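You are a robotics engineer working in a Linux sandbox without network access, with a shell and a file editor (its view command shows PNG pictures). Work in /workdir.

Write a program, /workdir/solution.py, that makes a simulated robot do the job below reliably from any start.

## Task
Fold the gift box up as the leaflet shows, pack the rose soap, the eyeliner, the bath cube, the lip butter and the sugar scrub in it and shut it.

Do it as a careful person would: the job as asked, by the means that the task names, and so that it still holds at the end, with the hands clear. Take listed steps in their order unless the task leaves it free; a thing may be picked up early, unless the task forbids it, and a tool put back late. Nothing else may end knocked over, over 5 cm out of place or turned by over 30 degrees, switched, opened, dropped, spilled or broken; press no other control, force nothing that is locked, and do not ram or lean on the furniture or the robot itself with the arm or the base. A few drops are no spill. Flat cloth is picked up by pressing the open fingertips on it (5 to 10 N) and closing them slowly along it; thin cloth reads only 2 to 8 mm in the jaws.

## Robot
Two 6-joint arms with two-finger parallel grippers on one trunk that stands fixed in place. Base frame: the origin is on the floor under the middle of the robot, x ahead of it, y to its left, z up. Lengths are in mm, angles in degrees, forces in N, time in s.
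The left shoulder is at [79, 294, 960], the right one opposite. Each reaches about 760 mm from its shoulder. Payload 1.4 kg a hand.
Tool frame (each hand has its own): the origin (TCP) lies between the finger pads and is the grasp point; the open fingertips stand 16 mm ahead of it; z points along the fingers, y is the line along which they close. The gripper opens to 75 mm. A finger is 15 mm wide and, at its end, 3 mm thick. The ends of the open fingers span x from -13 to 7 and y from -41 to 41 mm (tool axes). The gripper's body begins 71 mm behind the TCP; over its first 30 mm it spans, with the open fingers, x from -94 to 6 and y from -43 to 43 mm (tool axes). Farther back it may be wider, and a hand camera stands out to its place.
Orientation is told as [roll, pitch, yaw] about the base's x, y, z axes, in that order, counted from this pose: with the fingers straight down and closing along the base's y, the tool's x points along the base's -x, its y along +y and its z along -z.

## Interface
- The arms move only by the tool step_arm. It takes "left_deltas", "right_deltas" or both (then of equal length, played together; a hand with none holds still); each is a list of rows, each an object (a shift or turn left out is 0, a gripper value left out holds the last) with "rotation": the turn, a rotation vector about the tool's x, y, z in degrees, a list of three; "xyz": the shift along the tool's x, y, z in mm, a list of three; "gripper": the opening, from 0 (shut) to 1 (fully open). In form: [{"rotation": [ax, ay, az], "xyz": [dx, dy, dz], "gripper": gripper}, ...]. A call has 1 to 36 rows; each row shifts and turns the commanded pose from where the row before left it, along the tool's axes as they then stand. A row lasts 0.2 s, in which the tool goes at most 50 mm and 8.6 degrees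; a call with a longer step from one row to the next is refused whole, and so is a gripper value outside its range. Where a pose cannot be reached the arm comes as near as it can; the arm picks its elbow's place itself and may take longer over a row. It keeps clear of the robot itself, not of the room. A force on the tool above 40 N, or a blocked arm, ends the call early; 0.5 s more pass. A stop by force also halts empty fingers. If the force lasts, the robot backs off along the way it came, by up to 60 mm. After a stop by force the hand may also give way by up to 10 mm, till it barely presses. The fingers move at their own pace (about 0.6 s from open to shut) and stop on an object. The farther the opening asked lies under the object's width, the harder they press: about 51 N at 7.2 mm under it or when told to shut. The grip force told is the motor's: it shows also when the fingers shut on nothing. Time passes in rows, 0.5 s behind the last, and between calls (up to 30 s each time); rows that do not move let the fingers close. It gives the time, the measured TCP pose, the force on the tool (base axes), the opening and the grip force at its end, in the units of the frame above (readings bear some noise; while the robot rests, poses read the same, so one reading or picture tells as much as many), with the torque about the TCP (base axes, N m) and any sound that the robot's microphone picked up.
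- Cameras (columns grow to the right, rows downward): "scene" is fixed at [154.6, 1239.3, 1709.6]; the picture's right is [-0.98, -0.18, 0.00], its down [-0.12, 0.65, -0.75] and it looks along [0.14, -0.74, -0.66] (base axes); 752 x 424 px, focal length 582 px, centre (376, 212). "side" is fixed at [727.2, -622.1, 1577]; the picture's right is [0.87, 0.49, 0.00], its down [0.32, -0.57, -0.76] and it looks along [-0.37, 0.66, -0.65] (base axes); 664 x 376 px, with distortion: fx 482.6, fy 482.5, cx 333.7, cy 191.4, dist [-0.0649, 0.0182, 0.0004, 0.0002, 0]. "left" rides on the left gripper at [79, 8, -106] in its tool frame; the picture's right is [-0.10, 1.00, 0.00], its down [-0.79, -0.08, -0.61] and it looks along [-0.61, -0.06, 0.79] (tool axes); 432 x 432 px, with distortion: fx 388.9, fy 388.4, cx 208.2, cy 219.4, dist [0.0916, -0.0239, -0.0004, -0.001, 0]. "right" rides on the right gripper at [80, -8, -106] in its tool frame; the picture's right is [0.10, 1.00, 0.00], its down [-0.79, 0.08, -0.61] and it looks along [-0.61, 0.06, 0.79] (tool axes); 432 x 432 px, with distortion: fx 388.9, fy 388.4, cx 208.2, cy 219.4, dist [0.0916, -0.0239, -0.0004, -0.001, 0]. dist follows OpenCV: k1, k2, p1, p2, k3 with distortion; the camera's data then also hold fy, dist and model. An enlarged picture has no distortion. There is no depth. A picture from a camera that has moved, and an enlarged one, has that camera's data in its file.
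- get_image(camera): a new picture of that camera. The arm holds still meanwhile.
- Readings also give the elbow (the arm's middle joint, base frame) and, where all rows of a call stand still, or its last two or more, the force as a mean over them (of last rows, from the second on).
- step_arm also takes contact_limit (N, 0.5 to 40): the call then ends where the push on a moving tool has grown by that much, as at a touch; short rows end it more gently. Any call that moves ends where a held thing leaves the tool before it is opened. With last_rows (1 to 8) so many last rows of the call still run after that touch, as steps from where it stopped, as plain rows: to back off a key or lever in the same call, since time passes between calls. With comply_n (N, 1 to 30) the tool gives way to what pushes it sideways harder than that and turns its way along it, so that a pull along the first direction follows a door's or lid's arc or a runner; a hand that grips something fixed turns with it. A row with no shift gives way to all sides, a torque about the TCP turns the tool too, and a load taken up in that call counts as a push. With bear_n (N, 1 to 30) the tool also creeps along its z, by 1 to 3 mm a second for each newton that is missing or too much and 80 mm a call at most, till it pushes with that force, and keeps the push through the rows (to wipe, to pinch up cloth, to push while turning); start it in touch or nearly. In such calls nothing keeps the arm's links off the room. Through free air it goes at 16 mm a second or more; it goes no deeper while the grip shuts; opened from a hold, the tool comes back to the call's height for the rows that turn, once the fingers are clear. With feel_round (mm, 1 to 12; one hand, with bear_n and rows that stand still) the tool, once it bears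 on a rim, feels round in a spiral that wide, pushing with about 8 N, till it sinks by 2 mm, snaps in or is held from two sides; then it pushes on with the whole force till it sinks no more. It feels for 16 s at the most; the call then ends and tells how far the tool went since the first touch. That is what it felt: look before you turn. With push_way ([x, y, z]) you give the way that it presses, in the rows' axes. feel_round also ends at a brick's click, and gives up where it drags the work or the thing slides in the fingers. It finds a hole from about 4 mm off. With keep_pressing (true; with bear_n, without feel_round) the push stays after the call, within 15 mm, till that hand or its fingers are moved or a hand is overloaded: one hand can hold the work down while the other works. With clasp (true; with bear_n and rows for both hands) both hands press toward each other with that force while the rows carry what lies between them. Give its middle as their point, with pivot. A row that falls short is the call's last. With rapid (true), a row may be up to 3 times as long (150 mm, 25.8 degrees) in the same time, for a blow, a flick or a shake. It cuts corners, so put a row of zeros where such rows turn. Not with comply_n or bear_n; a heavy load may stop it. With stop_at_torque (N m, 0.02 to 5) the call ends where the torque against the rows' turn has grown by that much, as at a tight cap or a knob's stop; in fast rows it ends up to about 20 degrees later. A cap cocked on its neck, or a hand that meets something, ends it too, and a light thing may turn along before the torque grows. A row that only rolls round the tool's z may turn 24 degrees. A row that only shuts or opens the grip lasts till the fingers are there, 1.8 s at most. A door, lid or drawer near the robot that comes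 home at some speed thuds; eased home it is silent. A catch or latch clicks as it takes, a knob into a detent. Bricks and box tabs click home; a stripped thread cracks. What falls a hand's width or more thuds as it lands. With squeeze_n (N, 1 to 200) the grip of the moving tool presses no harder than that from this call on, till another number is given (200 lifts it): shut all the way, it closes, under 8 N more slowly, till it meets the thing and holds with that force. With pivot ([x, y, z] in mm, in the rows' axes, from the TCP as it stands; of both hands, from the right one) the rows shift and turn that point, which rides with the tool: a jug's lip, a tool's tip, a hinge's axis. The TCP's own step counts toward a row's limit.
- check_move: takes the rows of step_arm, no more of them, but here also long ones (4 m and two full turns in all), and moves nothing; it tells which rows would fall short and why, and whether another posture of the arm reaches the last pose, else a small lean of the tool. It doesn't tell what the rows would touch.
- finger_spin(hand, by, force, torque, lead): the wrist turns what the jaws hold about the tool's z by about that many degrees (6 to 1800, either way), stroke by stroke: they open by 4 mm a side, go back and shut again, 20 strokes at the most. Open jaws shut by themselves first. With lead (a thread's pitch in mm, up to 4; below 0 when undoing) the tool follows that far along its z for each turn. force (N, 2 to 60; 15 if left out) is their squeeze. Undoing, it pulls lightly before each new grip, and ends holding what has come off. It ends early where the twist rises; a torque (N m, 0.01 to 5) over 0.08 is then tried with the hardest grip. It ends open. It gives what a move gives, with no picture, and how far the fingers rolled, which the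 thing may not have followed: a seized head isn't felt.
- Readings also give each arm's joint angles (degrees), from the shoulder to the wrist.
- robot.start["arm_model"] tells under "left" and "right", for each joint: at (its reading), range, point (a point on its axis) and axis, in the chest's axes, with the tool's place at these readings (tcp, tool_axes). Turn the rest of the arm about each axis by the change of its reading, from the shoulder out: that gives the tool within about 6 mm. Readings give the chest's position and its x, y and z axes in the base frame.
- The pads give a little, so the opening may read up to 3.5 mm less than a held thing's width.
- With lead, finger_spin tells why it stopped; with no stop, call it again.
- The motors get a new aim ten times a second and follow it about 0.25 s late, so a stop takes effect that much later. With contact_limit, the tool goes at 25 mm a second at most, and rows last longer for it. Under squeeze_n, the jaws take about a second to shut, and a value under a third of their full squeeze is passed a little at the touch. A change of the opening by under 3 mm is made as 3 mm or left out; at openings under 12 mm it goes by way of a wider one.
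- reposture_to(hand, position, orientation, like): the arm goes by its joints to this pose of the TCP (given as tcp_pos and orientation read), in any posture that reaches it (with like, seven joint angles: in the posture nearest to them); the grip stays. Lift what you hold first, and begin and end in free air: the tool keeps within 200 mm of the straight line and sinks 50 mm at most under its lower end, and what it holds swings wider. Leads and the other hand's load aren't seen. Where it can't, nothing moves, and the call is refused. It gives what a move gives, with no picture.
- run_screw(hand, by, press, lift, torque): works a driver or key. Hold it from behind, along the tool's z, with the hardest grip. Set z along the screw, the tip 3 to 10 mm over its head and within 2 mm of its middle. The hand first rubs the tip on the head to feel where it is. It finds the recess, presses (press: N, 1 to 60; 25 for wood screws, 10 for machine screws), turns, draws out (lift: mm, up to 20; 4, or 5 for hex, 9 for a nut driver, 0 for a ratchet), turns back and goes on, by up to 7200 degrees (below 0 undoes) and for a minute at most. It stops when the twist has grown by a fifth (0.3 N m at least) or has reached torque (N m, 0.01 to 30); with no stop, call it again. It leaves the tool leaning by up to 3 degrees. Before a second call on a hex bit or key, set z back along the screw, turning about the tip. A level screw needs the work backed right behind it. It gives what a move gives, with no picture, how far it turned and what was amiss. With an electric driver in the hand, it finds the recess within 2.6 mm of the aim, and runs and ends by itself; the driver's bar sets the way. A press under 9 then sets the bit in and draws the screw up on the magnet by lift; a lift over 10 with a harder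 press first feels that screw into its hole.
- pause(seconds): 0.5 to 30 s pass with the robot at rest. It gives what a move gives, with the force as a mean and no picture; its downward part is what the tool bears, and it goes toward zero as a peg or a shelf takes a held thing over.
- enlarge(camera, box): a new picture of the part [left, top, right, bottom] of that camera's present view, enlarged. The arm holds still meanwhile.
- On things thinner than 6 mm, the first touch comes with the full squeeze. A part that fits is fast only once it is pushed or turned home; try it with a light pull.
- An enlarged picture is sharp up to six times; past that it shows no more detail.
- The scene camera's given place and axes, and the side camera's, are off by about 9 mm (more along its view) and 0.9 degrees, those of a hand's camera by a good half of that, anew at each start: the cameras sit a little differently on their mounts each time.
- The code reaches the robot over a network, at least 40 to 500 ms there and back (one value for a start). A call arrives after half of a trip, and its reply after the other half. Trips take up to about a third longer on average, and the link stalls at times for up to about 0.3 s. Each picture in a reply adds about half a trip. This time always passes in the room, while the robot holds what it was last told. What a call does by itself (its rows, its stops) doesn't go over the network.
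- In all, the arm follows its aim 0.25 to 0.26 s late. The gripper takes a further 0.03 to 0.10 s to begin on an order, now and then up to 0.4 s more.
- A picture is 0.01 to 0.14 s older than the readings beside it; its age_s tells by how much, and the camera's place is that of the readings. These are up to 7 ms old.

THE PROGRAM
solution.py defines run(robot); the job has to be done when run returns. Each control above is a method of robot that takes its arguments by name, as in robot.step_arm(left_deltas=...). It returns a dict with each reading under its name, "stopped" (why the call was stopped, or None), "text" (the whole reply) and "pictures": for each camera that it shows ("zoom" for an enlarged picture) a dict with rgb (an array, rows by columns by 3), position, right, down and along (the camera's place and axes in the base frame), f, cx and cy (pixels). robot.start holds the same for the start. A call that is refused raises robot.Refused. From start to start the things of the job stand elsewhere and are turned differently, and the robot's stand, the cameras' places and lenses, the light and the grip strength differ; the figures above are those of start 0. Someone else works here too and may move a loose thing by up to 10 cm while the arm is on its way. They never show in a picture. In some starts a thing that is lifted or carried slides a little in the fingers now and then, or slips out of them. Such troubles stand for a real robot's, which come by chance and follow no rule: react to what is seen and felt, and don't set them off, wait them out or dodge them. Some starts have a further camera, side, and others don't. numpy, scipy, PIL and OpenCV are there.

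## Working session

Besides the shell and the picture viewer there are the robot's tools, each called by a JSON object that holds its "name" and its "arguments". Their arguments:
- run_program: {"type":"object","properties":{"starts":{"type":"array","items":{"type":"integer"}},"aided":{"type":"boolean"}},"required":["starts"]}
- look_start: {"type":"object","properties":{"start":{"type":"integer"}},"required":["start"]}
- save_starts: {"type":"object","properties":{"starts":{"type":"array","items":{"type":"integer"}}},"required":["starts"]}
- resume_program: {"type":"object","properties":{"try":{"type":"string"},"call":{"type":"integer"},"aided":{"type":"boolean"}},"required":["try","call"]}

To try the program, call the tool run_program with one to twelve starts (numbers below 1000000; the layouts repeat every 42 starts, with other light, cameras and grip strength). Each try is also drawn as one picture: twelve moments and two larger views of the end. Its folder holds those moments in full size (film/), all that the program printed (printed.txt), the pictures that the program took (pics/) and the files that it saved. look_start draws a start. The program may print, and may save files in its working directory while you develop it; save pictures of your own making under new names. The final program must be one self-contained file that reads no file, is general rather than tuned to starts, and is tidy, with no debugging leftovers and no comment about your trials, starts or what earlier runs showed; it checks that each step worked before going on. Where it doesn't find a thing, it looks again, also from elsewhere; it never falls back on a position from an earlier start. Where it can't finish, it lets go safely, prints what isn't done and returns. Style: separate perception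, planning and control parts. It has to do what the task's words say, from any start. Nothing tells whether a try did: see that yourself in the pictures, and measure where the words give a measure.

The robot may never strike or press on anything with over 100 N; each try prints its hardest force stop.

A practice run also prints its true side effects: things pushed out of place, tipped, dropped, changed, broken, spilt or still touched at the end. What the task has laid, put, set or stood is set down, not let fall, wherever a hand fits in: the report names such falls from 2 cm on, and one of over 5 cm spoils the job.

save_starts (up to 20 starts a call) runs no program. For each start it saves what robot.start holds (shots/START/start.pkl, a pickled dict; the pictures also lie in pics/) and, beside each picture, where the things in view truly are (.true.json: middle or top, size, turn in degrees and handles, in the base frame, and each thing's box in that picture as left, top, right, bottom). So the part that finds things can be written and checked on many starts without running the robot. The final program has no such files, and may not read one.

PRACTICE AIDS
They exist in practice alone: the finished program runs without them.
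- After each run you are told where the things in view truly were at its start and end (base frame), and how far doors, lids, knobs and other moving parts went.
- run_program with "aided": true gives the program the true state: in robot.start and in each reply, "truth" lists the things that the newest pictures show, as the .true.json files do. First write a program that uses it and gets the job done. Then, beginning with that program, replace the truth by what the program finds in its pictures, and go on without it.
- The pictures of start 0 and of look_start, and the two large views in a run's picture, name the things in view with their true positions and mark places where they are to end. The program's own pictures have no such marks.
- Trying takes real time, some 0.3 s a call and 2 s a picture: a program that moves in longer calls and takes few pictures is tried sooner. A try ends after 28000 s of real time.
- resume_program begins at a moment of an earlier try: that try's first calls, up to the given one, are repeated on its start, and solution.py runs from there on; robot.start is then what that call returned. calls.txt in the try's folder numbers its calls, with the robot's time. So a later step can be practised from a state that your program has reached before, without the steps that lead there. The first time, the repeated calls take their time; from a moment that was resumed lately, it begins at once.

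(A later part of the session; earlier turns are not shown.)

{"name": "run_program", "arguments": {"starts": [724,725,726,727,728,729,730,731,732,733,734,735]}}

```text
start 724: the program ran to its end; ended at 1745 s after 812 calls; force stops 0; side effects: none; picture: runs/069_start724/film.png
truly, at the start (base frame, mm): gift box middle [463.0, 307.0, 741.0], turned 4.0 degrees; rose soap middle [497.0, -41.0, 750.0], turned 46.0 degrees; gift box inside top [463.0, 309.0, 743.0], turned 4.0 degrees; eyeliner middle [547.0, -174.0, 749.0], turned 43.0 degrees; bath cube middle [419.0, 58.0, 750.0], turned -151.0 degrees; lip butter middle [335.0, -176.0, 749.0], turned 61.0 degrees; sugar scrub middle [610.0, -1.0, 750.0], turned -58.0 degrees; gift box left front ear middle [363.0, 188.0, 741.0], turned to -0.0 degrees (shut 90.0, open 0.0); gift box wall top middle [473.0, 165.0, 741.0], turned to -0.0 degrees (shut 90.0, open 0.0); gift box inner wall middle [475.0, 135.0, 741.0], turned to -0.0 degrees (shut 90.0, open 0.0); gift box front wall middle [471.0, 194.0, 741.0], turned to -0.0 degrees (shut 90.0, open 0.0); gift box left side middle [355.0, 300.0, 741.0], turned to -0.0 degrees (shut 90.0, open 0.0); gift box right front ear middle [578.0, 202.0, 741.0], turned to -0.0 degrees (shut 90.0, open 0.0); gift box left back ear middle [348.0, 412.0, 741.0], turned to 0.0 degrees (shut 90.0, open 0.0); gift box right side middle [571.0, 315.0, 741.0], turned to -0.0 degrees (shut 90.0, open 0.0); gift box back wall middle [455.0, 420.0, 741.0], turned to -0.0 degrees (shut 90.0, open 0.0)
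truly, at the end (base frame, mm): gift box middle [435.0, -45.0, 741.0], turned 1.0 degrees; rose soap middle [410.0, -8.0, 753.0], turned 2.0 degrees; gift box inside top [435.0, -43.0, 743.0], turned 1.0 degrees; eyeliner middle [437.0, -92.0, 752.0], turned 2.0 degrees; bath cube middle [469.0, -6.0, 753.0], turned -89.0 degrees; lip butter middle [405.0, -54.0, 753.0], turned 92.0 degrees; sugar scrub middle [466.0, -47.0, 753.0], turned -12.0 degrees
truly, parts that move: gift box left front ear turns from 90 (shut) to 0 (open) degrees: -0 at the start, -3.5 to 149.8 on the way, 89.6 at the end; gift box wall top turns from 90 (shut) to 0 (open) degrees: -0 at the start, -0 to 92.3 on the way, 90.8 at the end; gift box inner wall turns from 90 (shut) to 0 (open) degrees: -0 at the start, -0 to 123.3 on the way, 88.4 at the end; gift box front wall turns from 90 (shut) to 0 (open) degrees: -0 at the start, -0.2 to 91.2 on the way, 89.5 at the end; gift box left side turns from 90 (shut) to 0 (open) degrees: -0 at the start, -0 to 136.6 on the way, 89.6 at the end; gift box right front ear turns from 90 (shut) to 0 (open) degrees: -0 at the start, -9 to 151.7 on the way, 89.6 at the end; gift box left back ear turns from 90 (shut) to 0 (open) degrees: 0 at the start, -3.5 to 156 on the way, 88 at the end; gift box right side turns from 90 (shut) to 0 (open) degrees: -0 at the start, -0 to 140.6 on the way, 89.6 at the end
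The box is folded, packed and shut.

start 725: the program ran to its end; ended at 1547 s after 706 calls; force stops 0; side effects: none; picture: runs/069_start725/film.png
truly, at the start (base frame, mm): gift box middle [319.0, 124.0, 741.0], turned -5.0 degrees; rose soap middle [528.0, -303.0, 750.0], turned -65.0 degrees; gift box inside top [319.0, 126.0, 743.0], turned -5.0 degrees; eyeliner middle [291.0, -168.0, 749.0], turned -118.0 degrees; bath cube middle [326.0, -269.0, 750.0], turned 144.0 degrees; lip butter middle [204.0, -142.0, 749.0], turned 40.0 degrees; sugar scrub middle [206.0, -226.0, 750.0], turned 46.0 degrees; gift box front wall middle [310.0, 11.0, 741.0], turned to -0.0 degrees (shut 90.0, open 0.0); gift box wall top middle [307.0, -18.0, 741.0], turned to -0.0 degrees (shut 90.0, open 0.0); gift box inner wall middle [305.0, -48.0, 741.0], turned to -0.0 degrees (shut 90.0, open 0.0); gift box left front ear middle [202.0, 21.0, 741.0], turned to -0.0 degrees (shut 90.0, open 0.0); gift box left side middle [211.0, 133.0, 741.0], turned to -0.0 degrees (shut 90.0, open 0.0); gift box right front ear middle [417.0, 3.0, 741.0], turned to -0.0 degrees (shut 90.0, open 0.0); gift box right side middle [427.0, 115.0, 741.0], turned to -0.0 degrees (shut 90.0, open 0.0); gift box back wall middle [329.0, 237.0, 741.0], turned to -0.0 degrees (shut 90.0, open 0.0); gift box left back ear middle [221.0, 245.0, 741.0], turned to 0.0 degrees (shut 90.0, open 0.0)
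truly, at the end (base frame, mm): gift box middle [354.0, 79.0, 741.0], turned 9.0 degrees; rose soap middle [318.0, 117.0, 753.0], turned -22.0 degrees; gift box inside top [354.0, 80.0, 743.0], turned 9.0 degrees; eyeliner middle [362.0, 31.0, 752.0], turned -172.0 degrees; bath cube middle [382.0, 122.0, 753.0], turned 99.0 degrees; lip butter middle [324.0, 67.0, 753.0], turned 35.0 degrees; sugar scrub middle [382.0, 76.0, 753.0], turned 41.0 degrees
truly, parts that move: gift box front wall turns from 90 (shut) to 0 (open) degrees: -0 at the start, -0.1 to 91.4 on the way, 89.5 at the end; gift box wall top turns from 90 (shut) to 0 (open) degrees: -0 at the start, -0.1 to 88.8 on the way, 88.7 at the end; gift box inner wall turns from 90 (shut) to 0 (open) degrees: -0 at the start, -0.1 to 121 on the way, 90.5 at the end; gift box left front ear turns from 90 (shut) to 0 (open) degrees: -0 at the start, -6.1 to 149.1 on the way, 89.6 at the end; gift box left side turns from 90 (shut) to 0 (open) degrees: -0 at the start, -0 to 138.8 on the way, 89.5 at the end; gift box right front ear turns from 90 (shut) to 0 (open) degrees: -0 at the start, -12.3 to 145.2 on the way, 89.6 at the end; gift box right side turns from 90 (shut) to 0 (open) degrees: -0 at the start, -0 to 142.1 on the way, 89.5 at the end; gift box back wall turns from 90 (shut) to 0 (open) degrees: -0 at the start, -0.3 to 90.5 on the way, 89.3 at the end
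The box is folded, packed and shut.

start 726: the program ran to its end; ended at 1407 s after 727 calls; force stops 0; side effects: none; picture: runs/069_start726/film.png
truly, at the start (base frame, mm): gift box middle [389.0, 325.0, 741.0], turned -13.0 degrees; rose soap middle [325.0, 76.0, 750.0], turned -16.0 degrees; gift box inside top [389.0, 326.0, 743.0], turned -13.0 degrees; eyeliner middle [418.0, -15.0, 749.0], turned -83.0 degrees; bath cube middle [526.0, -25.0, 750.0], turned 76.0 degrees; lip butter middle [332.0, -76.0, 749.0], turned 85.0 degrees; sugar scrub middle [520.0, -106.0, 750.0], turned 136.0 degrees; gift box front wall middle [364.0, 214.0, 741.0], turned to -0.0 degrees (shut 90.0, open 0.0); gift box wall top middle [357.0, 185.0, 741.0], turned to -0.0 degrees (shut 90.0, open 0.0); gift box left front ear middle [259.0, 239.0, 741.0], turned to -0.0 degrees (shut 90.0, open 0.0); gift box inner wall middle [350.0, 156.0, 741.0], turned to -0.0 degrees (shut 90.0, open 0.0); gift box left side middle [283.0, 349.0, 741.0], turned to -0.0 degrees (shut 90.0, open 0.0); gift box right front ear middle [469.0, 191.0, 741.0], turned to -0.0 degrees (shut 90.0, open 0.0); gift box right side middle [494.0, 300.0, 741.0], turned to -0.0 degrees (shut 90.0, open 0.0); gift box back wall middle [414.0, 435.0, 741.0], turned to -0.0 degrees (shut 90.0, open 0.0); gift box left back ear middle [309.0, 458.0, 741.0], turned to 0.0 degrees (shut 90.0, open 0.0)
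truly, at the end (base frame, mm): gift box middle [382.0, 73.0, 741.0], turned 9.0 degrees; rose soap middle [350.0, 104.0, 753.0], turned 9.0 degrees; gift box inside top [381.0, 75.0, 743.0], turned 9.0 degrees; eyeliner middle [390.0, 26.0, 752.0], turned -172.0 degrees; bath cube middle [413.0, 116.0, 753.0], turned 8.0 degrees; lip butter middle [354.0, 58.0, 753.0], turned 94.0 degrees; sugar scrub middle [410.0, 67.0, 753.0], turned 129.0 degrees
truly, parts that move: gift box front wall turns from 90 (shut) to 0 (open) degrees: -0 at the start, -3.5 to 91 on the way, 89.5 at the end; gift box wall top turns from 90 (shut) to 0 (open) degrees: -0 at the start, -4.7 to 89.9 on the way, 88.6 at the end; gift box left front ear turns from 90 (shut) to 0 (open) degrees: -0 at the start, -8.2 to 157.6 on the way, 89.6 at the end; gift box inner wall turns from 90 (shut) to 0 (open) degrees: -0 at the start, -0 to 123.2 on the way, 90.6 at the end; gift box left side turns from 90 (shut) to 0 (open) degrees: -0 at the start, -0 to 140.2 on the way, 89.6 at the end; gift box right front ear turns from 90 (shut) to 0 (open) degrees: -0 at the start, -14.4 to 142.4 on the way, 89.6 at the end; gift box right side turns from 90 (shut) to 0 (open) degrees: -0 at the start, -0 to 143.2 on the way, 89.6 at the end; gift box back wall turns from 90 (shut) to 0 (open) degrees: -0 at the start, -0.2 to 88.8 on the way, 87.7 at the end
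The box is folded, packed and shut.

start 727: the program ran to its end; ended at 1526 s after 747 calls; force stops 0; side effects: none; picture: runs/069_start727/film.png
truly, at the start (base frame, mm): gift box middle [414.0, 364.0, 741.0], turned -8.0 degrees; rose soap middle [482.0, -119.0, 750.0], turned -63.0 degrees; gift box inside top [415.0, 366.0, 743.0], turned -8.0 degrees; eyeliner middle [372.0, -62.0, 749.0], turned 158.0 degrees; bath cube middle [509.0, 78.0, 750.0], turned -153.0 degrees; lip butter middle [328.0, -130.0, 749.0], turned -117.0 degrees; sugar scrub middle [363.0, 64.0, 750.0], turned 112.0 degrees; gift box left front ear middle [291.0, 268.0, 741.0], turned to -0.0 degrees (shut 90.0, open 0.0); gift box wall top middle [394.0, 222.0, 741.0], turned to -0.0 degrees (shut 90.0, open 0.0); gift box inner wall middle [389.0, 193.0, 741.0], turned to -0.0 degrees (shut 90.0, open 0.0); gift box front wall middle [398.0, 252.0, 741.0], turned to -0.0 degrees (shut 90.0, open 0.0); gift box left side middle [307.0, 380.0, 741.0], turned to -0.0 degrees (shut 90.0, open 0.0); gift box right front ear middle [505.0, 237.0, 741.0], turned to -0.0 degrees (shut 90.0, open 0.0); gift box right side middle [521.0, 348.0, 741.0], turned to -0.0 degrees (shut 90.0, open 0.0); gift box left back ear middle [324.0, 491.0, 741.0], turned to 0.0 degrees (shut 90.0, open 0.0); gift box back wall middle [431.0, 476.0, 741.0], turned to -0.0 degrees (shut 90.0, open 0.0)
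truly, at the end (base frame, mm): gift box middle [378.0, 92.0, 741.0], turned 9.0 degrees; rose soap middle [343.0, 125.0, 753.0], turned 10.0 degrees; gift box inside top [377.0, 94.0, 743.0], turned 9.0 degrees; eyeliner middle [386.0, 45.0, 752.0], turned -171.0 degrees; bath cube middle [406.0, 135.0, 753.0], turned -170.0 degrees; lip butter middle [349.0, 79.0, 753.0], turned -48.0 degrees; sugar scrub middle [408.0, 89.0, 753.0], turned 91.0 degrees
truly, parts that move: gift box left front ear turns from 90 (shut) to 0 (open) degrees: -0 at the start, -6.9 to 153 on the way, 89.6 at the end; gift box wall top turns from 90 (shut) to 0 (open) degrees: -0 at the start, -0 to 89.9 on the way, 85.4 at the end; gift box inner wall turns from 90 (shut) to 0 (open) degrees: -0 at the start, -0 to 121.7 on the way, 93.8 at the end; gift box front wall turns from 90 (shut) to 0 (open) degrees: -0 at the start, -0.1 to 91.6 on the way, 89.5 at the end; gift box left side turns from 90 (shut) to 0 (open) degrees: -0 at the start, -0 to 139.6 on the way, 89.6 at the end; gift box right front ear turns from 90 (shut) to 0 (open) degrees: -0 at the start, -8 to 154.5 on the way, 89.6 at the end; gift box right side turns from 90 (shut) to 0 (open) degrees: -0 at the start, -0 to 140.1 on the way, 89.6 at the end; gift box left back ear turns from 90 (shut) to 0 (open) degrees: 0 at the start, -7.1 to 152.9 on the way, 85.8 at the end
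The box is folded, packed and shut.

start 728: the program ran to its end; ended at 1696 s after 872 calls; force stops 0; side effects: none; picture: runs/069_start728/film.png
truly, at the start (base frame, mm): gift box middle [480.0, 154.0, 741.0], turned -18.0 degrees; rose soap middle [462.0, -96.0, 750.0], turned 15.0 degrees; gift box inside top [481.0, 156.0, 743.0], turned -18.0 degrees; eyeliner middle [565.0, -136.0, 749.0], turned -142.0 degrees; bath cube middle [556.0, -62.0, 750.0], turned -8.0 degrees; lip butter middle [641.0, -64.0, 749.0], turned -122.0 degrees; sugar scrub middle [380.0, -158.0, 750.0], turned -59.0 degrees; gift box left front ear middle [343.0, 80.0, 741.0], turned to -0.0 degrees (shut 90.0, open 0.0); gift box left side middle [377.0, 187.0, 741.0], turned to -0.0 degrees (shut 90.0, open 0.0); gift box front wall middle [446.0, 46.0, 741.0], turned to -0.0 degrees (shut 90.0, open 0.0); gift box wall top middle [437.0, 18.0, 741.0], turned to -0.0 degrees (shut 90.0, open 0.0); gift box inner wall middle [428.0, -10.0, 741.0], turned to -0.0 degrees (shut 90.0, open 0.0); gift box left back ear middle [412.0, 294.0, 741.0], turned to 0.0 degrees (shut 90.0, open 0.0); gift box back wall middle [515.0, 262.0, 741.0], turned to -0.0 degrees (shut 90.0, open 0.0); gift box right front ear middle [549.0, 14.0, 741.0], turned to -0.0 degrees (shut 90.0, open 0.0); gift box right side middle [583.0, 121.0, 741.0], turned to -0.0 degrees (shut 90.0, open 0.0)
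truly, at the end (base frame, mm): gift box middle [435.0, -2.0, 741.0], turned 0.0 degrees; rose soap middle [409.0, 35.0, 753.0], turned 0.0 degrees; gift box inside top [435.0, 0.0, 743.0], turned 0.0 degrees; eyeliner middle [435.0, -49.0, 752.0], turned 180.0 degrees; bath cube middle [468.0, 36.0, 753.0], turned 0.0 degrees; lip butter middle [404.0, -13.0, 753.0], turned -77.0 degrees; sugar scrub middle [462.0, -14.0, 753.0], turned -59.0 degrees
truly, parts that move: gift box left front ear turns from 90 (shut) to 0 (open) degrees: -0 at the start, -1.4 to 153.9 on the way, 89.6 at the end; gift box left side turns from 90 (shut) to 0 (open) degrees: -0 at the start, -0 to 134.9 on the way, 89.7 at the end; gift box front wall turns from 90 (shut) to 0 (open) degrees: -0 at the start, -0.1 to 90.7 on the way, 89.5 at the end; gift box wall top turns from 90 (shut) to 0 (open) degrees: -0 at the start, -0 to 89.8 on the way, 88.4 at the end; gift box inner wall turns from 90 (shut) to 0 (open) degrees: -0 at the start, -0.1 to 122.7 on the way, 90.8 at the end; gift box left back ear turns from 90 (shut) to 0 (open) degrees: 0 at the start, -1.4 to 153.6 on the way, 89.5 at the end; gift box back wall turns from 90 (shut) to 0 (open) degrees: -0 at the start, -0.6 to 88.5 on the way, 87.8 at the end; gift box right front ear turns from 90 (shut) to 0 (open) degrees: -0 at the start, -16.1 to 156.5 on the way, 89.6 at the end
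The box is folded, packed and shut.

start 729: the program ran to its end; ended at 1592 s after 784 calls; force stops 0; side effects: none; picture: runs/069_start729/film.png
truly, at the start (base frame, mm): gift box middle [384.0, 292.0, 741.0], turned 13.0 degrees; rose soap middle [316.0, 18.0, 750.0], turned 108.0 degrees; gift box inside top [383.0, 293.0, 743.0], turned 13.0 degrees; eyeliner middle [429.0, 28.0, 749.0], turned 93.0 degrees; bath cube middle [584.0, -106.0, 750.0], turned -43.0 degrees; lip butter middle [569.0, 67.0, 749.0], turned 31.0 degrees; sugar scrub middle [632.0, -24.0, 750.0], turned -46.0 degrees; gift box left front ear middle [304.0, 158.0, 741.0], turned to -0.0 degrees (shut 90.0, open 0.0); gift box left side middle [278.0, 267.0, 741.0], turned to -0.0 degrees (shut 90.0, open 0.0); gift box front wall middle [409.0, 181.0, 741.0], turned to -0.0 degrees (shut 90.0, open 0.0); gift box wall top middle [416.0, 152.0, 741.0], turned to -0.0 degrees (shut 90.0, open 0.0); gift box inner wall middle [423.0, 123.0, 741.0], turned to -0.0 degrees (shut 90.0, open 0.0); gift box left back ear middle [253.0, 377.0, 741.0], turned to 0.0 degrees (shut 90.0, open 0.0); gift box right front ear middle [514.0, 206.0, 741.0], turned to -0.0 degrees (shut 90.0, open 0.0); gift box back wall middle [358.0, 402.0, 741.0], turned to -0.0 degrees (shut 90.0, open 0.0); gift box right side middle [489.0, 316.0, 741.0], turned to -0.0 degrees (shut 90.0, open 0.0)
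truly, at the end (base frame, mm): gift box middle [381.0, 72.0, 741.0], turned 9.0 degrees; rose soap middle [344.0, 104.0, 753.0], turned -172.0 degrees; gift box inside top [381.0, 73.0, 743.0], turned 9.0 degrees; eyeliner middle [386.0, 24.0, 752.0], turned 8.0 degrees; bath cube middle [407.0, 114.0, 753.0], turned -81.0 degrees; lip butter middle [351.0, 53.0, 753.0], turned -66.0 degrees; sugar scrub middle [413.0, 71.0, 753.0], turned -21.0 degrees
truly, parts that move: gift box left front ear turns from 90 (shut) to 0 (open) degrees: -0 at the start, -6.7 to 154.8 on the way, 89.6 at the end; gift box left side turns from 90 (shut) to 0 (open) degrees: -0 at the start, -0 to 139.4 on the way, 89.6 at the end; gift box front wall turns from 90 (shut) to 0 (open) degrees: -0 at the start, -0.2 to 91.4 on the way, 89.5 at the end; gift box wall top turns from 90 (shut) to 0 (open) degrees: -0 at the start, -0 to 89.9 on the way, 88.3 at the end; gift box inner wall turns from 90 (shut) to 0 (open) degrees: -0 at the start, -0 to 122.2 on the way, 90.9 at the end; gift box left back ear turns from 90 (shut) to 0 (open) degrees: 0 at the start, -6.8 to 155 on the way, 89.5 at the end; gift box right front ear turns from 90 (shut) to 0 (open) degrees: -0 at the start, -11.6 to 155.1 on the way, 89.6 at the end; gift box back wall turns from 90 (shut) to 0 (open) degrees: -0 at the start, -0.2 to 89.4 on the way, 87.7 at the end
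The box is folded, packed and shut.

start 730: the program ran to its end; ended at 1650 s after 817 calls; force stops 0; side effects: none; picture: runs/069_start730/film.png
truly, at the start (base frame, mm): gift box middle [459.0, 121.0, 741.0], turned 1.0 degrees; rose soap middle [377.0, -176.0, 750.0], turned -53.0 degrees; gift box inside top [459.0, 123.0, 743.0], turned 1.0 degrees; eyeliner middle [306.0, -41.0, 749.0], turned 67.0 degrees; bath cube middle [605.0, -62.0, 750.0], turned -58.0 degrees; lip butter middle [465.0, -203.0, 749.0], turned -178.0 degrees; sugar scrub middle [453.0, -143.0, 750.0], turned -3.0 degrees; gift box left side middle [351.0, 119.0, 741.0], turned to -0.0 degrees (shut 90.0, open 0.0); gift box left front ear middle [354.0, 6.0, 741.0], turned to -0.0 degrees (shut 90.0, open 0.0); gift box left back ear middle [349.0, 231.0, 741.0], turned to 0.0 degrees (shut 90.0, open 0.0); gift box front wall middle [462.0, 8.0, 741.0], turned to -0.0 degrees (shut 90.0, open 0.0); gift box back wall middle [457.0, 234.0, 741.0], turned to -0.0 degrees (shut 90.0, open 0.0); gift box wall top middle [462.0, -22.0, 741.0], turned to -0.0 degrees (shut 90.0, open 0.0); gift box inner wall middle [463.0, -52.0, 741.0], turned to -0.0 degrees (shut 90.0, open 0.0); gift box left lid wing middle [357.0, 344.0, 741.0], turned to 0.0 degrees (shut 90.0, open 0.0); gift box right side middle [568.0, 123.0, 741.0], turned to -0.0 degrees (shut 90.0, open 0.0)
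truly, at the end (base frame, mm): gift box middle [413.0, 35.0, 741.0], turned -2.0 degrees; rose soap middle [385.0, 83.0, 753.0], turned -1.0 degrees; gift box inside top [413.0, 37.0, 743.0], turned -2.0 degrees; eyeliner middle [412.0, -8.0, 752.0], turned 178.0 degrees; bath cube middle [450.0, 82.0, 753.0], turned -92.0 degrees; lip butter middle [382.0, 36.0, 753.0], turned -119.0 degrees; sugar scrub middle [442.0, 36.0, 753.0], turned -5.0 degrees
truly, parts that move: gift box left side turns from 90 (shut) to 0 (open) degrees: -0 at the start, -0 to 139 on the way, 89.7 at the end; gift box left front ear turns from 90 (shut) to 0 (open) degrees: -0 at the start, -9 to 148.7 on the way, 89.6 at the end; gift box left back ear turns from 90 (shut) to 0 (open) degrees: 0 at the start, -9 to 150.8 on the way, 84.4 at the end; gift box front wall turns from 90 (shut) to 0 (open) degrees: -0 at the start, -0.1 to 90.9 on the way, 89.5 at the end; gift box back wall turns from 90 (shut) to 0 (open) degrees: -0 at the start, -0.8 to 87.7 on the way, 87.7 at the end; gift box wall top turns from 90 (shut) to 0 (open) degrees: -0 at the start, -0 to 87.2 on the way, 81.6 at the end; gift box inner wall turns from 90 (shut) to 0 (open) degrees: -0 at the start, -0 to 123.6 on the way, 97.6 at the end; gift box left lid wing turns from 90 (shut) to 0 (open) degrees: 0 at the start, 0 to 164.3 on the way, 96 at the end
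The box is folded, packed and shut.

start 731: the program ran to its end; ended at 1316 s after 677 calls; force stops 1, the hardest at 40 N; side effects: none; picture: runs/069_start731/film.png
truly, at the start (base frame, mm): gift box middle [407.0, 90.0, 741.0], turned -27.0 degrees; rose soap middle [351.0, -172.0, 750.0], turned -142.0 degrees; gift box inside top [408.0, 91.0, 743.0], turned -27.0 degrees; eyeliner middle [511.0, -169.0, 749.0], turned 170.0 degrees; bath cube middle [454.0, -241.0, 750.0], turned 178.0 degrees; lip butter middle [623.0, -254.0, 749.0], turned 124.0 degrees; sugar scrub middle [358.0, -274.0, 750.0], turned 63.0 degrees; gift box left front ear middle [260.0, 39.0, 741.0], turned to -0.0 degrees (shut 90.0, open 0.0); gift box front wall middle [355.0, -11.0, 741.0], turned to -0.0 degrees (shut 90.0, open 0.0); gift box wall top middle [342.0, -37.0, 741.0], turned to -0.0 degrees (shut 90.0, open 0.0); gift box inner wall middle [328.0, -64.0, 741.0], turned to -0.0 degrees (shut 90.0, open 0.0); gift box left side middle [311.0, 139.0, 741.0], turned to -0.0 degrees (shut 90.0, open 0.0); gift box right front ear middle [452.0, -60.0, 741.0], turned to -0.0 degrees (shut 90.0, open 0.0); gift box left back ear middle [363.0, 239.0, 741.0], turned to 0.0 degrees (shut 90.0, open 0.0); gift box right side middle [503.0, 40.0, 741.0], turned to -0.0 degrees (shut 90.0, open 0.0); gift box back wall middle [459.0, 191.0, 741.0], turned to -0.0 degrees (shut 90.0, open 0.0)
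truly, at the end (base frame, mm): gift box middle [446.0, -8.0, 741.0], turned 20.0 degrees; rose soap middle [406.0, 16.0, 753.0], turned -160.0 degrees; gift box inside top [445.0, -7.0, 743.0], turned 20.0 degrees; eyeliner middle [462.0, -55.0, 752.0], turned -160.0 degrees; bath cube middle [463.0, 37.0, 753.0], turned -160.0 degrees; lip butter middle [419.0, -26.0, 753.0], turned 173.0 degrees; sugar scrub middle [474.0, -7.0, 753.0], turned 53.0 degrees
truly, parts that move: gift box left front ear turns from 90 (shut) to 0 (open) degrees: -0 at the start, -5.5 to 150.1 on the way, 89.6 at the end; gift box front wall turns from 90 (shut) to 0 (open) degrees: -0 at the start, -0.1 to 90.7 on the way, 89.5 at the end; gift box wall top turns from 90 (shut) to 0 (open) degrees: -0 at the start, -0.2 to 92 on the way, 90.7 at the end; gift box inner wall turns from 90 (shut) to 0 (open) degrees: -0 at the start, -0.3 to 123.3 on the way, 88.5 at the end; gift box left side turns from 90 (shut) to 0 (open) degrees: -0 at the start, -0 to 136.8 on the way, 89.6 at the end; gift box right front ear turns from 90 (shut) to 0 (open) degrees: -0 at the start, -24.1 to 149.4 on the way, 89.6 at the end; gift box left back ear turns from 90 (shut) to 0 (open) degrees: 0 at the start, -5.5 to 152 on the way, 90.1 at the end; gift box right side turns from 90 (shut) to 0 (open) degrees: -0 at the start, -0 to 146.8 on the way, 89.6 at the end
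The box is folded, packed and shut.

start 732: the program ran to its end; ended at 1520 s after 784 calls; force stops 0; side effects: none; picture: runs/069_start732/film.png
truly, at the start (base frame, mm): gift box middle [385.0, 137.0, 741.0], turned 7.0 degrees; rose soap middle [220.0, -183.0, 750.0], turned 49.0 degrees; gift box inside top [385.0, 138.0, 743.0], turned 7.0 degrees; eyeliner middle [393.0, -234.0, 749.0], turned 74.0 degrees; bath cube middle [443.0, -151.0, 750.0], turned 73.0 degrees; lip butter middle [270.0, -301.0, 749.0], turned -22.0 degrees; sugar scrub middle [377.0, -125.0, 750.0], turned -86.0 degrees; gift box left front ear middle [292.0, 11.0, 741.0], turned to -0.0 degrees (shut 90.0, open 0.0); gift box left side middle [278.0, 123.0, 741.0], turned to -0.0 degrees (shut 90.0, open 0.0); gift box front wall middle [399.0, 24.0, 741.0], turned to -0.0 degrees (shut 90.0, open 0.0); gift box wall top middle [403.0, -5.0, 741.0], turned to -0.0 degrees (shut 90.0, open 0.0); gift box inner wall middle [407.0, -35.0, 741.0], turned to -0.0 degrees (shut 90.0, open 0.0); gift box left back ear middle [264.0, 235.0, 741.0], turned to 0.0 degrees (shut 90.0, open 0.0); gift box back wall middle [371.0, 249.0, 741.0], turned to -0.0 degrees (shut 90.0, open 0.0); gift box right front ear middle [506.0, 39.0, 741.0], turned to -0.0 degrees (shut 90.0, open 0.0); gift box right side middle [492.0, 150.0, 741.0], turned to -0.0 degrees (shut 90.0, open 0.0)
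truly, at the end (base frame, mm): gift box middle [376.0, 74.0, 741.0], turned 10.0 degrees; rose soap middle [341.0, 114.0, 753.0], turned 40.0 degrees; gift box inside top [376.0, 76.0, 743.0], turned 10.0 degrees; eyeliner middle [384.0, 26.0, 752.0], turned 10.0 degrees; bath cube middle [406.0, 118.0, 753.0], turned 101.0 degrees; lip butter middle [349.0, 61.0, 753.0], turned -28.0 degrees; sugar scrub middle [405.0, 67.0, 753.0], turned -91.0 degrees
truly, parts that move: gift box left front ear turns from 90 (shut) to 0 (open) degrees: -0 at the start, -7.6 to 154.5 on the way, 89.6 at the end; gift box left side turns from 90 (shut) to 0 (open) degrees: -0 at the start, -0 to 139.9 on the way, 89.6 at the end; gift box front wall turns from 90 (shut) to 0 (open) degrees: -0 at the start, -0.2 to 90.9 on the way, 89.5 at the end; gift box wall top turns from 90 (shut) to 0 (open) degrees: -0 at the start, -0 to 90 on the way, 88.3 at the end; gift box inner wall turns from 90 (shut) to 0 (open) degrees: -0 at the start, -0 to 122.7 on the way, 90.9 at the end; gift box left back ear turns from 90 (shut) to 0 (open) degrees: 0 at the start, -7.9 to 154.5 on the way, 85.3 at the end; gift box back wall turns from 90 (shut) to 0 (open) degrees: -0 at the start, -0.4 to 90.4 on the way, 87.8 at the end; gift box right front ear turns from 90 (shut) to 0 (open) degrees: -0 at the start, -25.1 to 146 on the way, 89.6 at the end
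The box is folded, packed and shut.

start 733: the program ran to its end; ended at 1598 s after 754 calls; force stops 0; side effects: none; picture: runs/069_start733/film.png
truly, at the start (base frame, mm): gift box middle [458.0, 26.0, 741.0], turned -5.0 degrees; rose soap middle [301.0, -222.0, 750.0], turned 4.0 degrees; gift box inside top [458.0, 27.0, 743.0], turned -5.0 degrees; eyeliner middle [559.0, -236.0, 749.0], turned 83.0 degrees; bath cube middle [413.0, -285.0, 750.0], turned 95.0 degrees; lip butter middle [271.0, -309.0, 749.0], turned -140.0 degrees; sugar scrub middle [414.0, -352.0, 750.0], turned -83.0 degrees; gift box left side middle [351.0, 36.0, 741.0], turned to -0.0 degrees (shut 90.0, open 0.0); gift box left front ear middle [340.0, -76.0, 741.0], turned to -0.0 degrees (shut 90.0, open 0.0); gift box left back ear middle [361.0, 148.0, 741.0], turned to 0.0 degrees (shut 90.0, open 0.0); gift box front wall middle [447.0, -87.0, 741.0], turned to -0.0 degrees (shut 90.0, open 0.0); gift box wall top middle [445.0, -117.0, 741.0], turned to -0.0 degrees (shut 90.0, open 0.0); gift box inner wall middle [442.0, -146.0, 741.0], turned to -0.0 degrees (shut 90.0, open 0.0); gift box back wall middle [469.0, 138.0, 741.0], turned to -0.0 degrees (shut 90.0, open 0.0); gift box right side middle [566.0, 15.0, 741.0], turned to -0.0 degrees (shut 90.0, open 0.0); gift box right front ear middle [555.0, -97.0, 741.0], turned to -0.0 degrees (shut 90.0, open 0.0)
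truly, at the end (base frame, mm): gift box middle [488.0, -106.0, 741.0], turned 19.0 degrees; rose soap middle [451.0, -82.0, 753.0], turned 18.0 degrees; gift box inside top [488.0, -104.0, 743.0], turned 19.0 degrees; eyeliner middle [504.0, -151.0, 752.0], turned -161.0 degrees; lip butter middle [461.0, -126.0, 753.0], turned -151.0 degrees
truly, parts that move: gift box left side turns from 90 (shut) to 0 (open) degrees: -0 at the start, -0 to 140.6 on the way, 89.6 at the end; gift box left front ear turns from 90 (shut) to 0 (open) degrees: -0 at the start, -9.2 to 154.5 on the way, 89.6 at the end; gift box left back ear turns from 90 (shut) to 0 (open) degrees: 0 at the start, -9.4 to 155 on the way, 89.5 at the end; gift box front wall turns from 90 (shut) to 0 (open) degrees: -0 at the start, -0.2 to 90.6 on the way, 89.5 at the end; gift box wall top turns from 90 (shut) to 0 (open) degrees: -0 at the start, -0 to 90.6 on the way, 89.2 at the end; gift box inner wall turns from 90 (shut) to 0 (open) degrees: -0 at the start, -0 to 124.9 on the way, 90.1 at the end; gift box back wall turns from 90 (shut) to 0 (open) degrees: -0 at the start, -0.4 to 88.4 on the way, 88.4 at the end; gift box right side turns from 90 (shut) to 0 (open) degrees: -0 at the start, -0 to 144.4 on the way, 89.6 at the end
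The box is folded, packed and shut.

start 734: the program ran to its end; ended at 1401 s after 676 calls; force stops 0; side effects: none; picture: runs/069_start734/film.png
truly, at the start (base frame, mm): gift box middle [373.0, 31.0, 741.0], turned 2.0 degrees; rose soap middle [357.0, -285.0, 750.0], turned -112.0 degrees; gift box inside top [373.0, 33.0, 743.0], turned 2.0 degrees; eyeliner middle [476.0, -300.0, 749.0], turned 162.0 degrees; bath cube middle [593.0, -120.0, 750.0], turned 39.0 degrees; lip butter middle [491.0, -216.0, 749.0], turned 22.0 degrees; sugar scrub middle [563.0, 23.0, 750.0], turned 85.0 degrees; gift box left side middle [265.0, 28.0, 741.0], turned to -0.0 degrees (shut 90.0, open 0.0); gift box left back ear middle [262.0, 141.0, 741.0], turned to 0.0 degrees (shut 90.0, open 0.0); gift box inner wall middle [378.0, -141.0, 741.0], turned to -0.0 degrees (shut 90.0, open 0.0); gift box left front ear middle [268.0, -84.0, 741.0], turned to -0.0 degrees (shut 90.0, open 0.0); gift box wall top middle [377.0, -112.0, 741.0], turned to -0.0 degrees (shut 90.0, open 0.0); gift box back wall middle [370.0, 145.0, 741.0], turned to -0.0 degrees (shut 90.0, open 0.0); gift box front wall middle [376.0, -82.0, 741.0], turned to -0.0 degrees (shut 90.0, open 0.0); gift box right side middle [481.0, 35.0, 741.0], turned to -0.0 degrees (shut 90.0, open 0.0); gift box left lid wing middle [269.0, 253.0, 741.0], turned to 0.0 degrees (shut 90.0, open 0.0)
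truly, at the end (base frame, mm): gift box middle [377.0, 85.0, 741.0], turned 9.0 degrees; rose soap middle [345.0, 116.0, 753.0], turned -171.0 degrees; gift box inside top [377.0, 87.0, 743.0], turned 9.0 degrees; eyeliner middle [386.0, 39.0, 752.0], turned -171.0 degrees; bath cube middle [406.0, 125.0, 753.0], turned 9.0 degrees; lip butter middle [348.0, 70.0, 753.0], turned 31.0 degrees; sugar scrub middle [408.0, 79.0, 753.0], turned 153.0 degrees
truly, parts that move: gift box left side turns from 90 (shut) to 0 (open) degrees: -0 at the start, -0 to 138.7 on the way, 89.6 at the end; gift box left back ear turns from 90 (shut) to 0 (open) degrees: 0 at the start, -6.1 to 153.3 on the way, 89.5 at the end; gift box inner wall turns from 90 (shut) to 0 (open) degrees: -0 at the start, -0.2 to 123.5 on the way, 90.6 at the end; gift box left front ear turns from 90 (shut) to 0 (open) degrees: -0 at the start, -6 to 158.7 on the way, 89.6 at the end; gift box wall top turns from 90 (shut) to 0 (open) degrees: -0 at the start, -0 to 89.6 on the way, 88.7 at the end; gift box back wall turns from 90 (shut) to 0 (open) degrees: -0 at the start, -0.8 to 90.5 on the way, 87.6 at the end; gift box front wall turns from 90 (shut) to 0 (open) degrees: -0 at the start, -0.1 to 91.1 on the way, 89.5 at the end; gift box right side turns from 90 (shut) to 0 (open) degrees: -0 at the start, -0 to 139.3 on the way, 89.6 at the end
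The box is folded, packed and shut.

start 735: the program ran to its end; ended at 1425 s after 694 calls; force stops 0; side effects: none; picture: runs/069_start735/film.png
truly, at the start (base frame, mm): gift box middle [308.0, 177.0, 741.0], turned 5.0 degrees; rose soap middle [243.0, -198.0, 750.0], turned 103.0 degrees; gift box inside top [308.0, 179.0, 743.0], turned 5.0 degrees; eyeliner middle [475.0, -122.0, 749.0], turned 175.0 degrees; bath cube middle [434.0, -67.0, 750.0], turned -98.0 degrees; lip butter middle [271.0, -96.0, 749.0], turned 163.0 degrees; sugar scrub middle [365.0, -156.0, 750.0], turned 91.0 degrees; gift box front wall middle [318.0, 65.0, 741.0], turned to -0.0 degrees (shut 90.0, open 0.0); gift box wall top middle [320.0, 35.0, 741.0], turned to -0.0 degrees (shut 90.0, open 0.0); gift box inner wall middle [322.0, 5.0, 741.0], turned to -0.0 degrees (shut 90.0, open 0.0); gift box right front ear middle [425.0, 74.0, 741.0], turned to -0.0 degrees (shut 90.0, open 0.0); gift box left front ear middle [210.0, 57.0, 741.0], turned to -0.0 degrees (shut 90.0, open 0.0); gift box right side middle [416.0, 186.0, 741.0], turned to -0.0 degrees (shut 90.0, open 0.0); gift box left side middle [201.0, 169.0, 741.0], turned to -0.0 degrees (shut 90.0, open 0.0); gift box back wall middle [299.0, 290.0, 741.0], turned to -0.0 degrees (shut 90.0, open 0.0); gift box right back ear middle [407.0, 298.0, 741.0], turned to 0.0 degrees (shut 90.0, open 0.0)
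truly, at the end (base frame, mm): gift box middle [384.0, 93.0, 741.0], turned 10.0 degrees; rose soap middle [349.0, 125.0, 753.0], turned 10.0 degrees; gift box inside top [384.0, 95.0, 743.0], turned 10.0 degrees; bath cube middle [408.0, 137.0, 753.0], turned -80.0 degrees
truly, parts that move: gift box front wall turns from 90 (shut) to 0 (open) degrees: -0 at the start, -0.1 to 90.6 on the way, 89.5 at the end; gift box wall top turns from 90 (shut) to 0 (open) degrees: -0 at the start, -0 to 89.9 on the way, 88.9 at the end; gift box inner wall turns from 90 (shut) to 0 (open) degrees: -0 at the start, -0.2 to 133.5 on the way, 90.4 at the end; gift box right front ear turns from 90 (shut) to 0 (open) degrees: -0 at the start, -27.8 to 152.3 on the way, 89.6 at the end; gift box left front ear turns from 90 (shut) to 0 (open) degrees: -0 at the start, -13 to 151.9 on the way, 89.6 at the end; gift box right side turns from 90 (shut) to 0 (open) degrees: -0 at the start, -0 to 148.4 on the way, 89.5 at the end; gift box left side turns from 90 (shut) to 0 (open) degrees: -0 at the start, -0 to 142.4 on the way, 89.5 at the end; gift box back wall turns from 90 (shut) to 0 (open) degrees: -0 at the start, -0.9 to 90.5 on the way, 87.6 at the end
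The box is folded, packed and shut.
```

```bash
cd /workdir && cp solution.py tmp/solution_run069.py && rm -rf tmp/src_run069 && cp -r src tmp/src_run069 && cat tmp/ends.py && python3 tmp/ends.py 069
```

```text
import sys,glob
sys.path.insert(0,'/workdir/tmp')
from PIL import Image, ImageDraw
r=sys.argv[1]
ds=sorted(glob.glob(f'/workdir/runs/{r}_*'))
def sheet(pick,out,S=400):
    M=Image.new('RGB',(S*4,S*((len(ds)+3)//4)))
    for k,d in enumerate(ds):
        f=pick(sorted(glob.glob(d+'/pics/*.png'),key=lambda f:int(f.split('/')[-1].split('_')[0])))
        i=Image.open(f).convert('RGB'); s=S/max(i.size); i=i.resize((int(i.width*s),int(i.height*s)),Image.LANCZOS)
        ImageDraw.Draw(i).text((3,3),d[-8:]+' '+f.split('/')[-1],fill=(255,255,0)); M.paste(i,((k%4)*S,(k//4)*S))
    M.save(out)
def lastzoom(F): return max(i for i,f in enumerate(F) if 'zoom' in f)
sheet(lambda F:F[lastzoom(F)-1],'/workdir/tmp/e_packed.png',360)
sheet(lambda F:F[-1],'/workdir/tmp/e_shut.png',360)
sheet(lambda F:F[lastzoom(F)],'/workdir/tmp/e_zoom.png',360)
```

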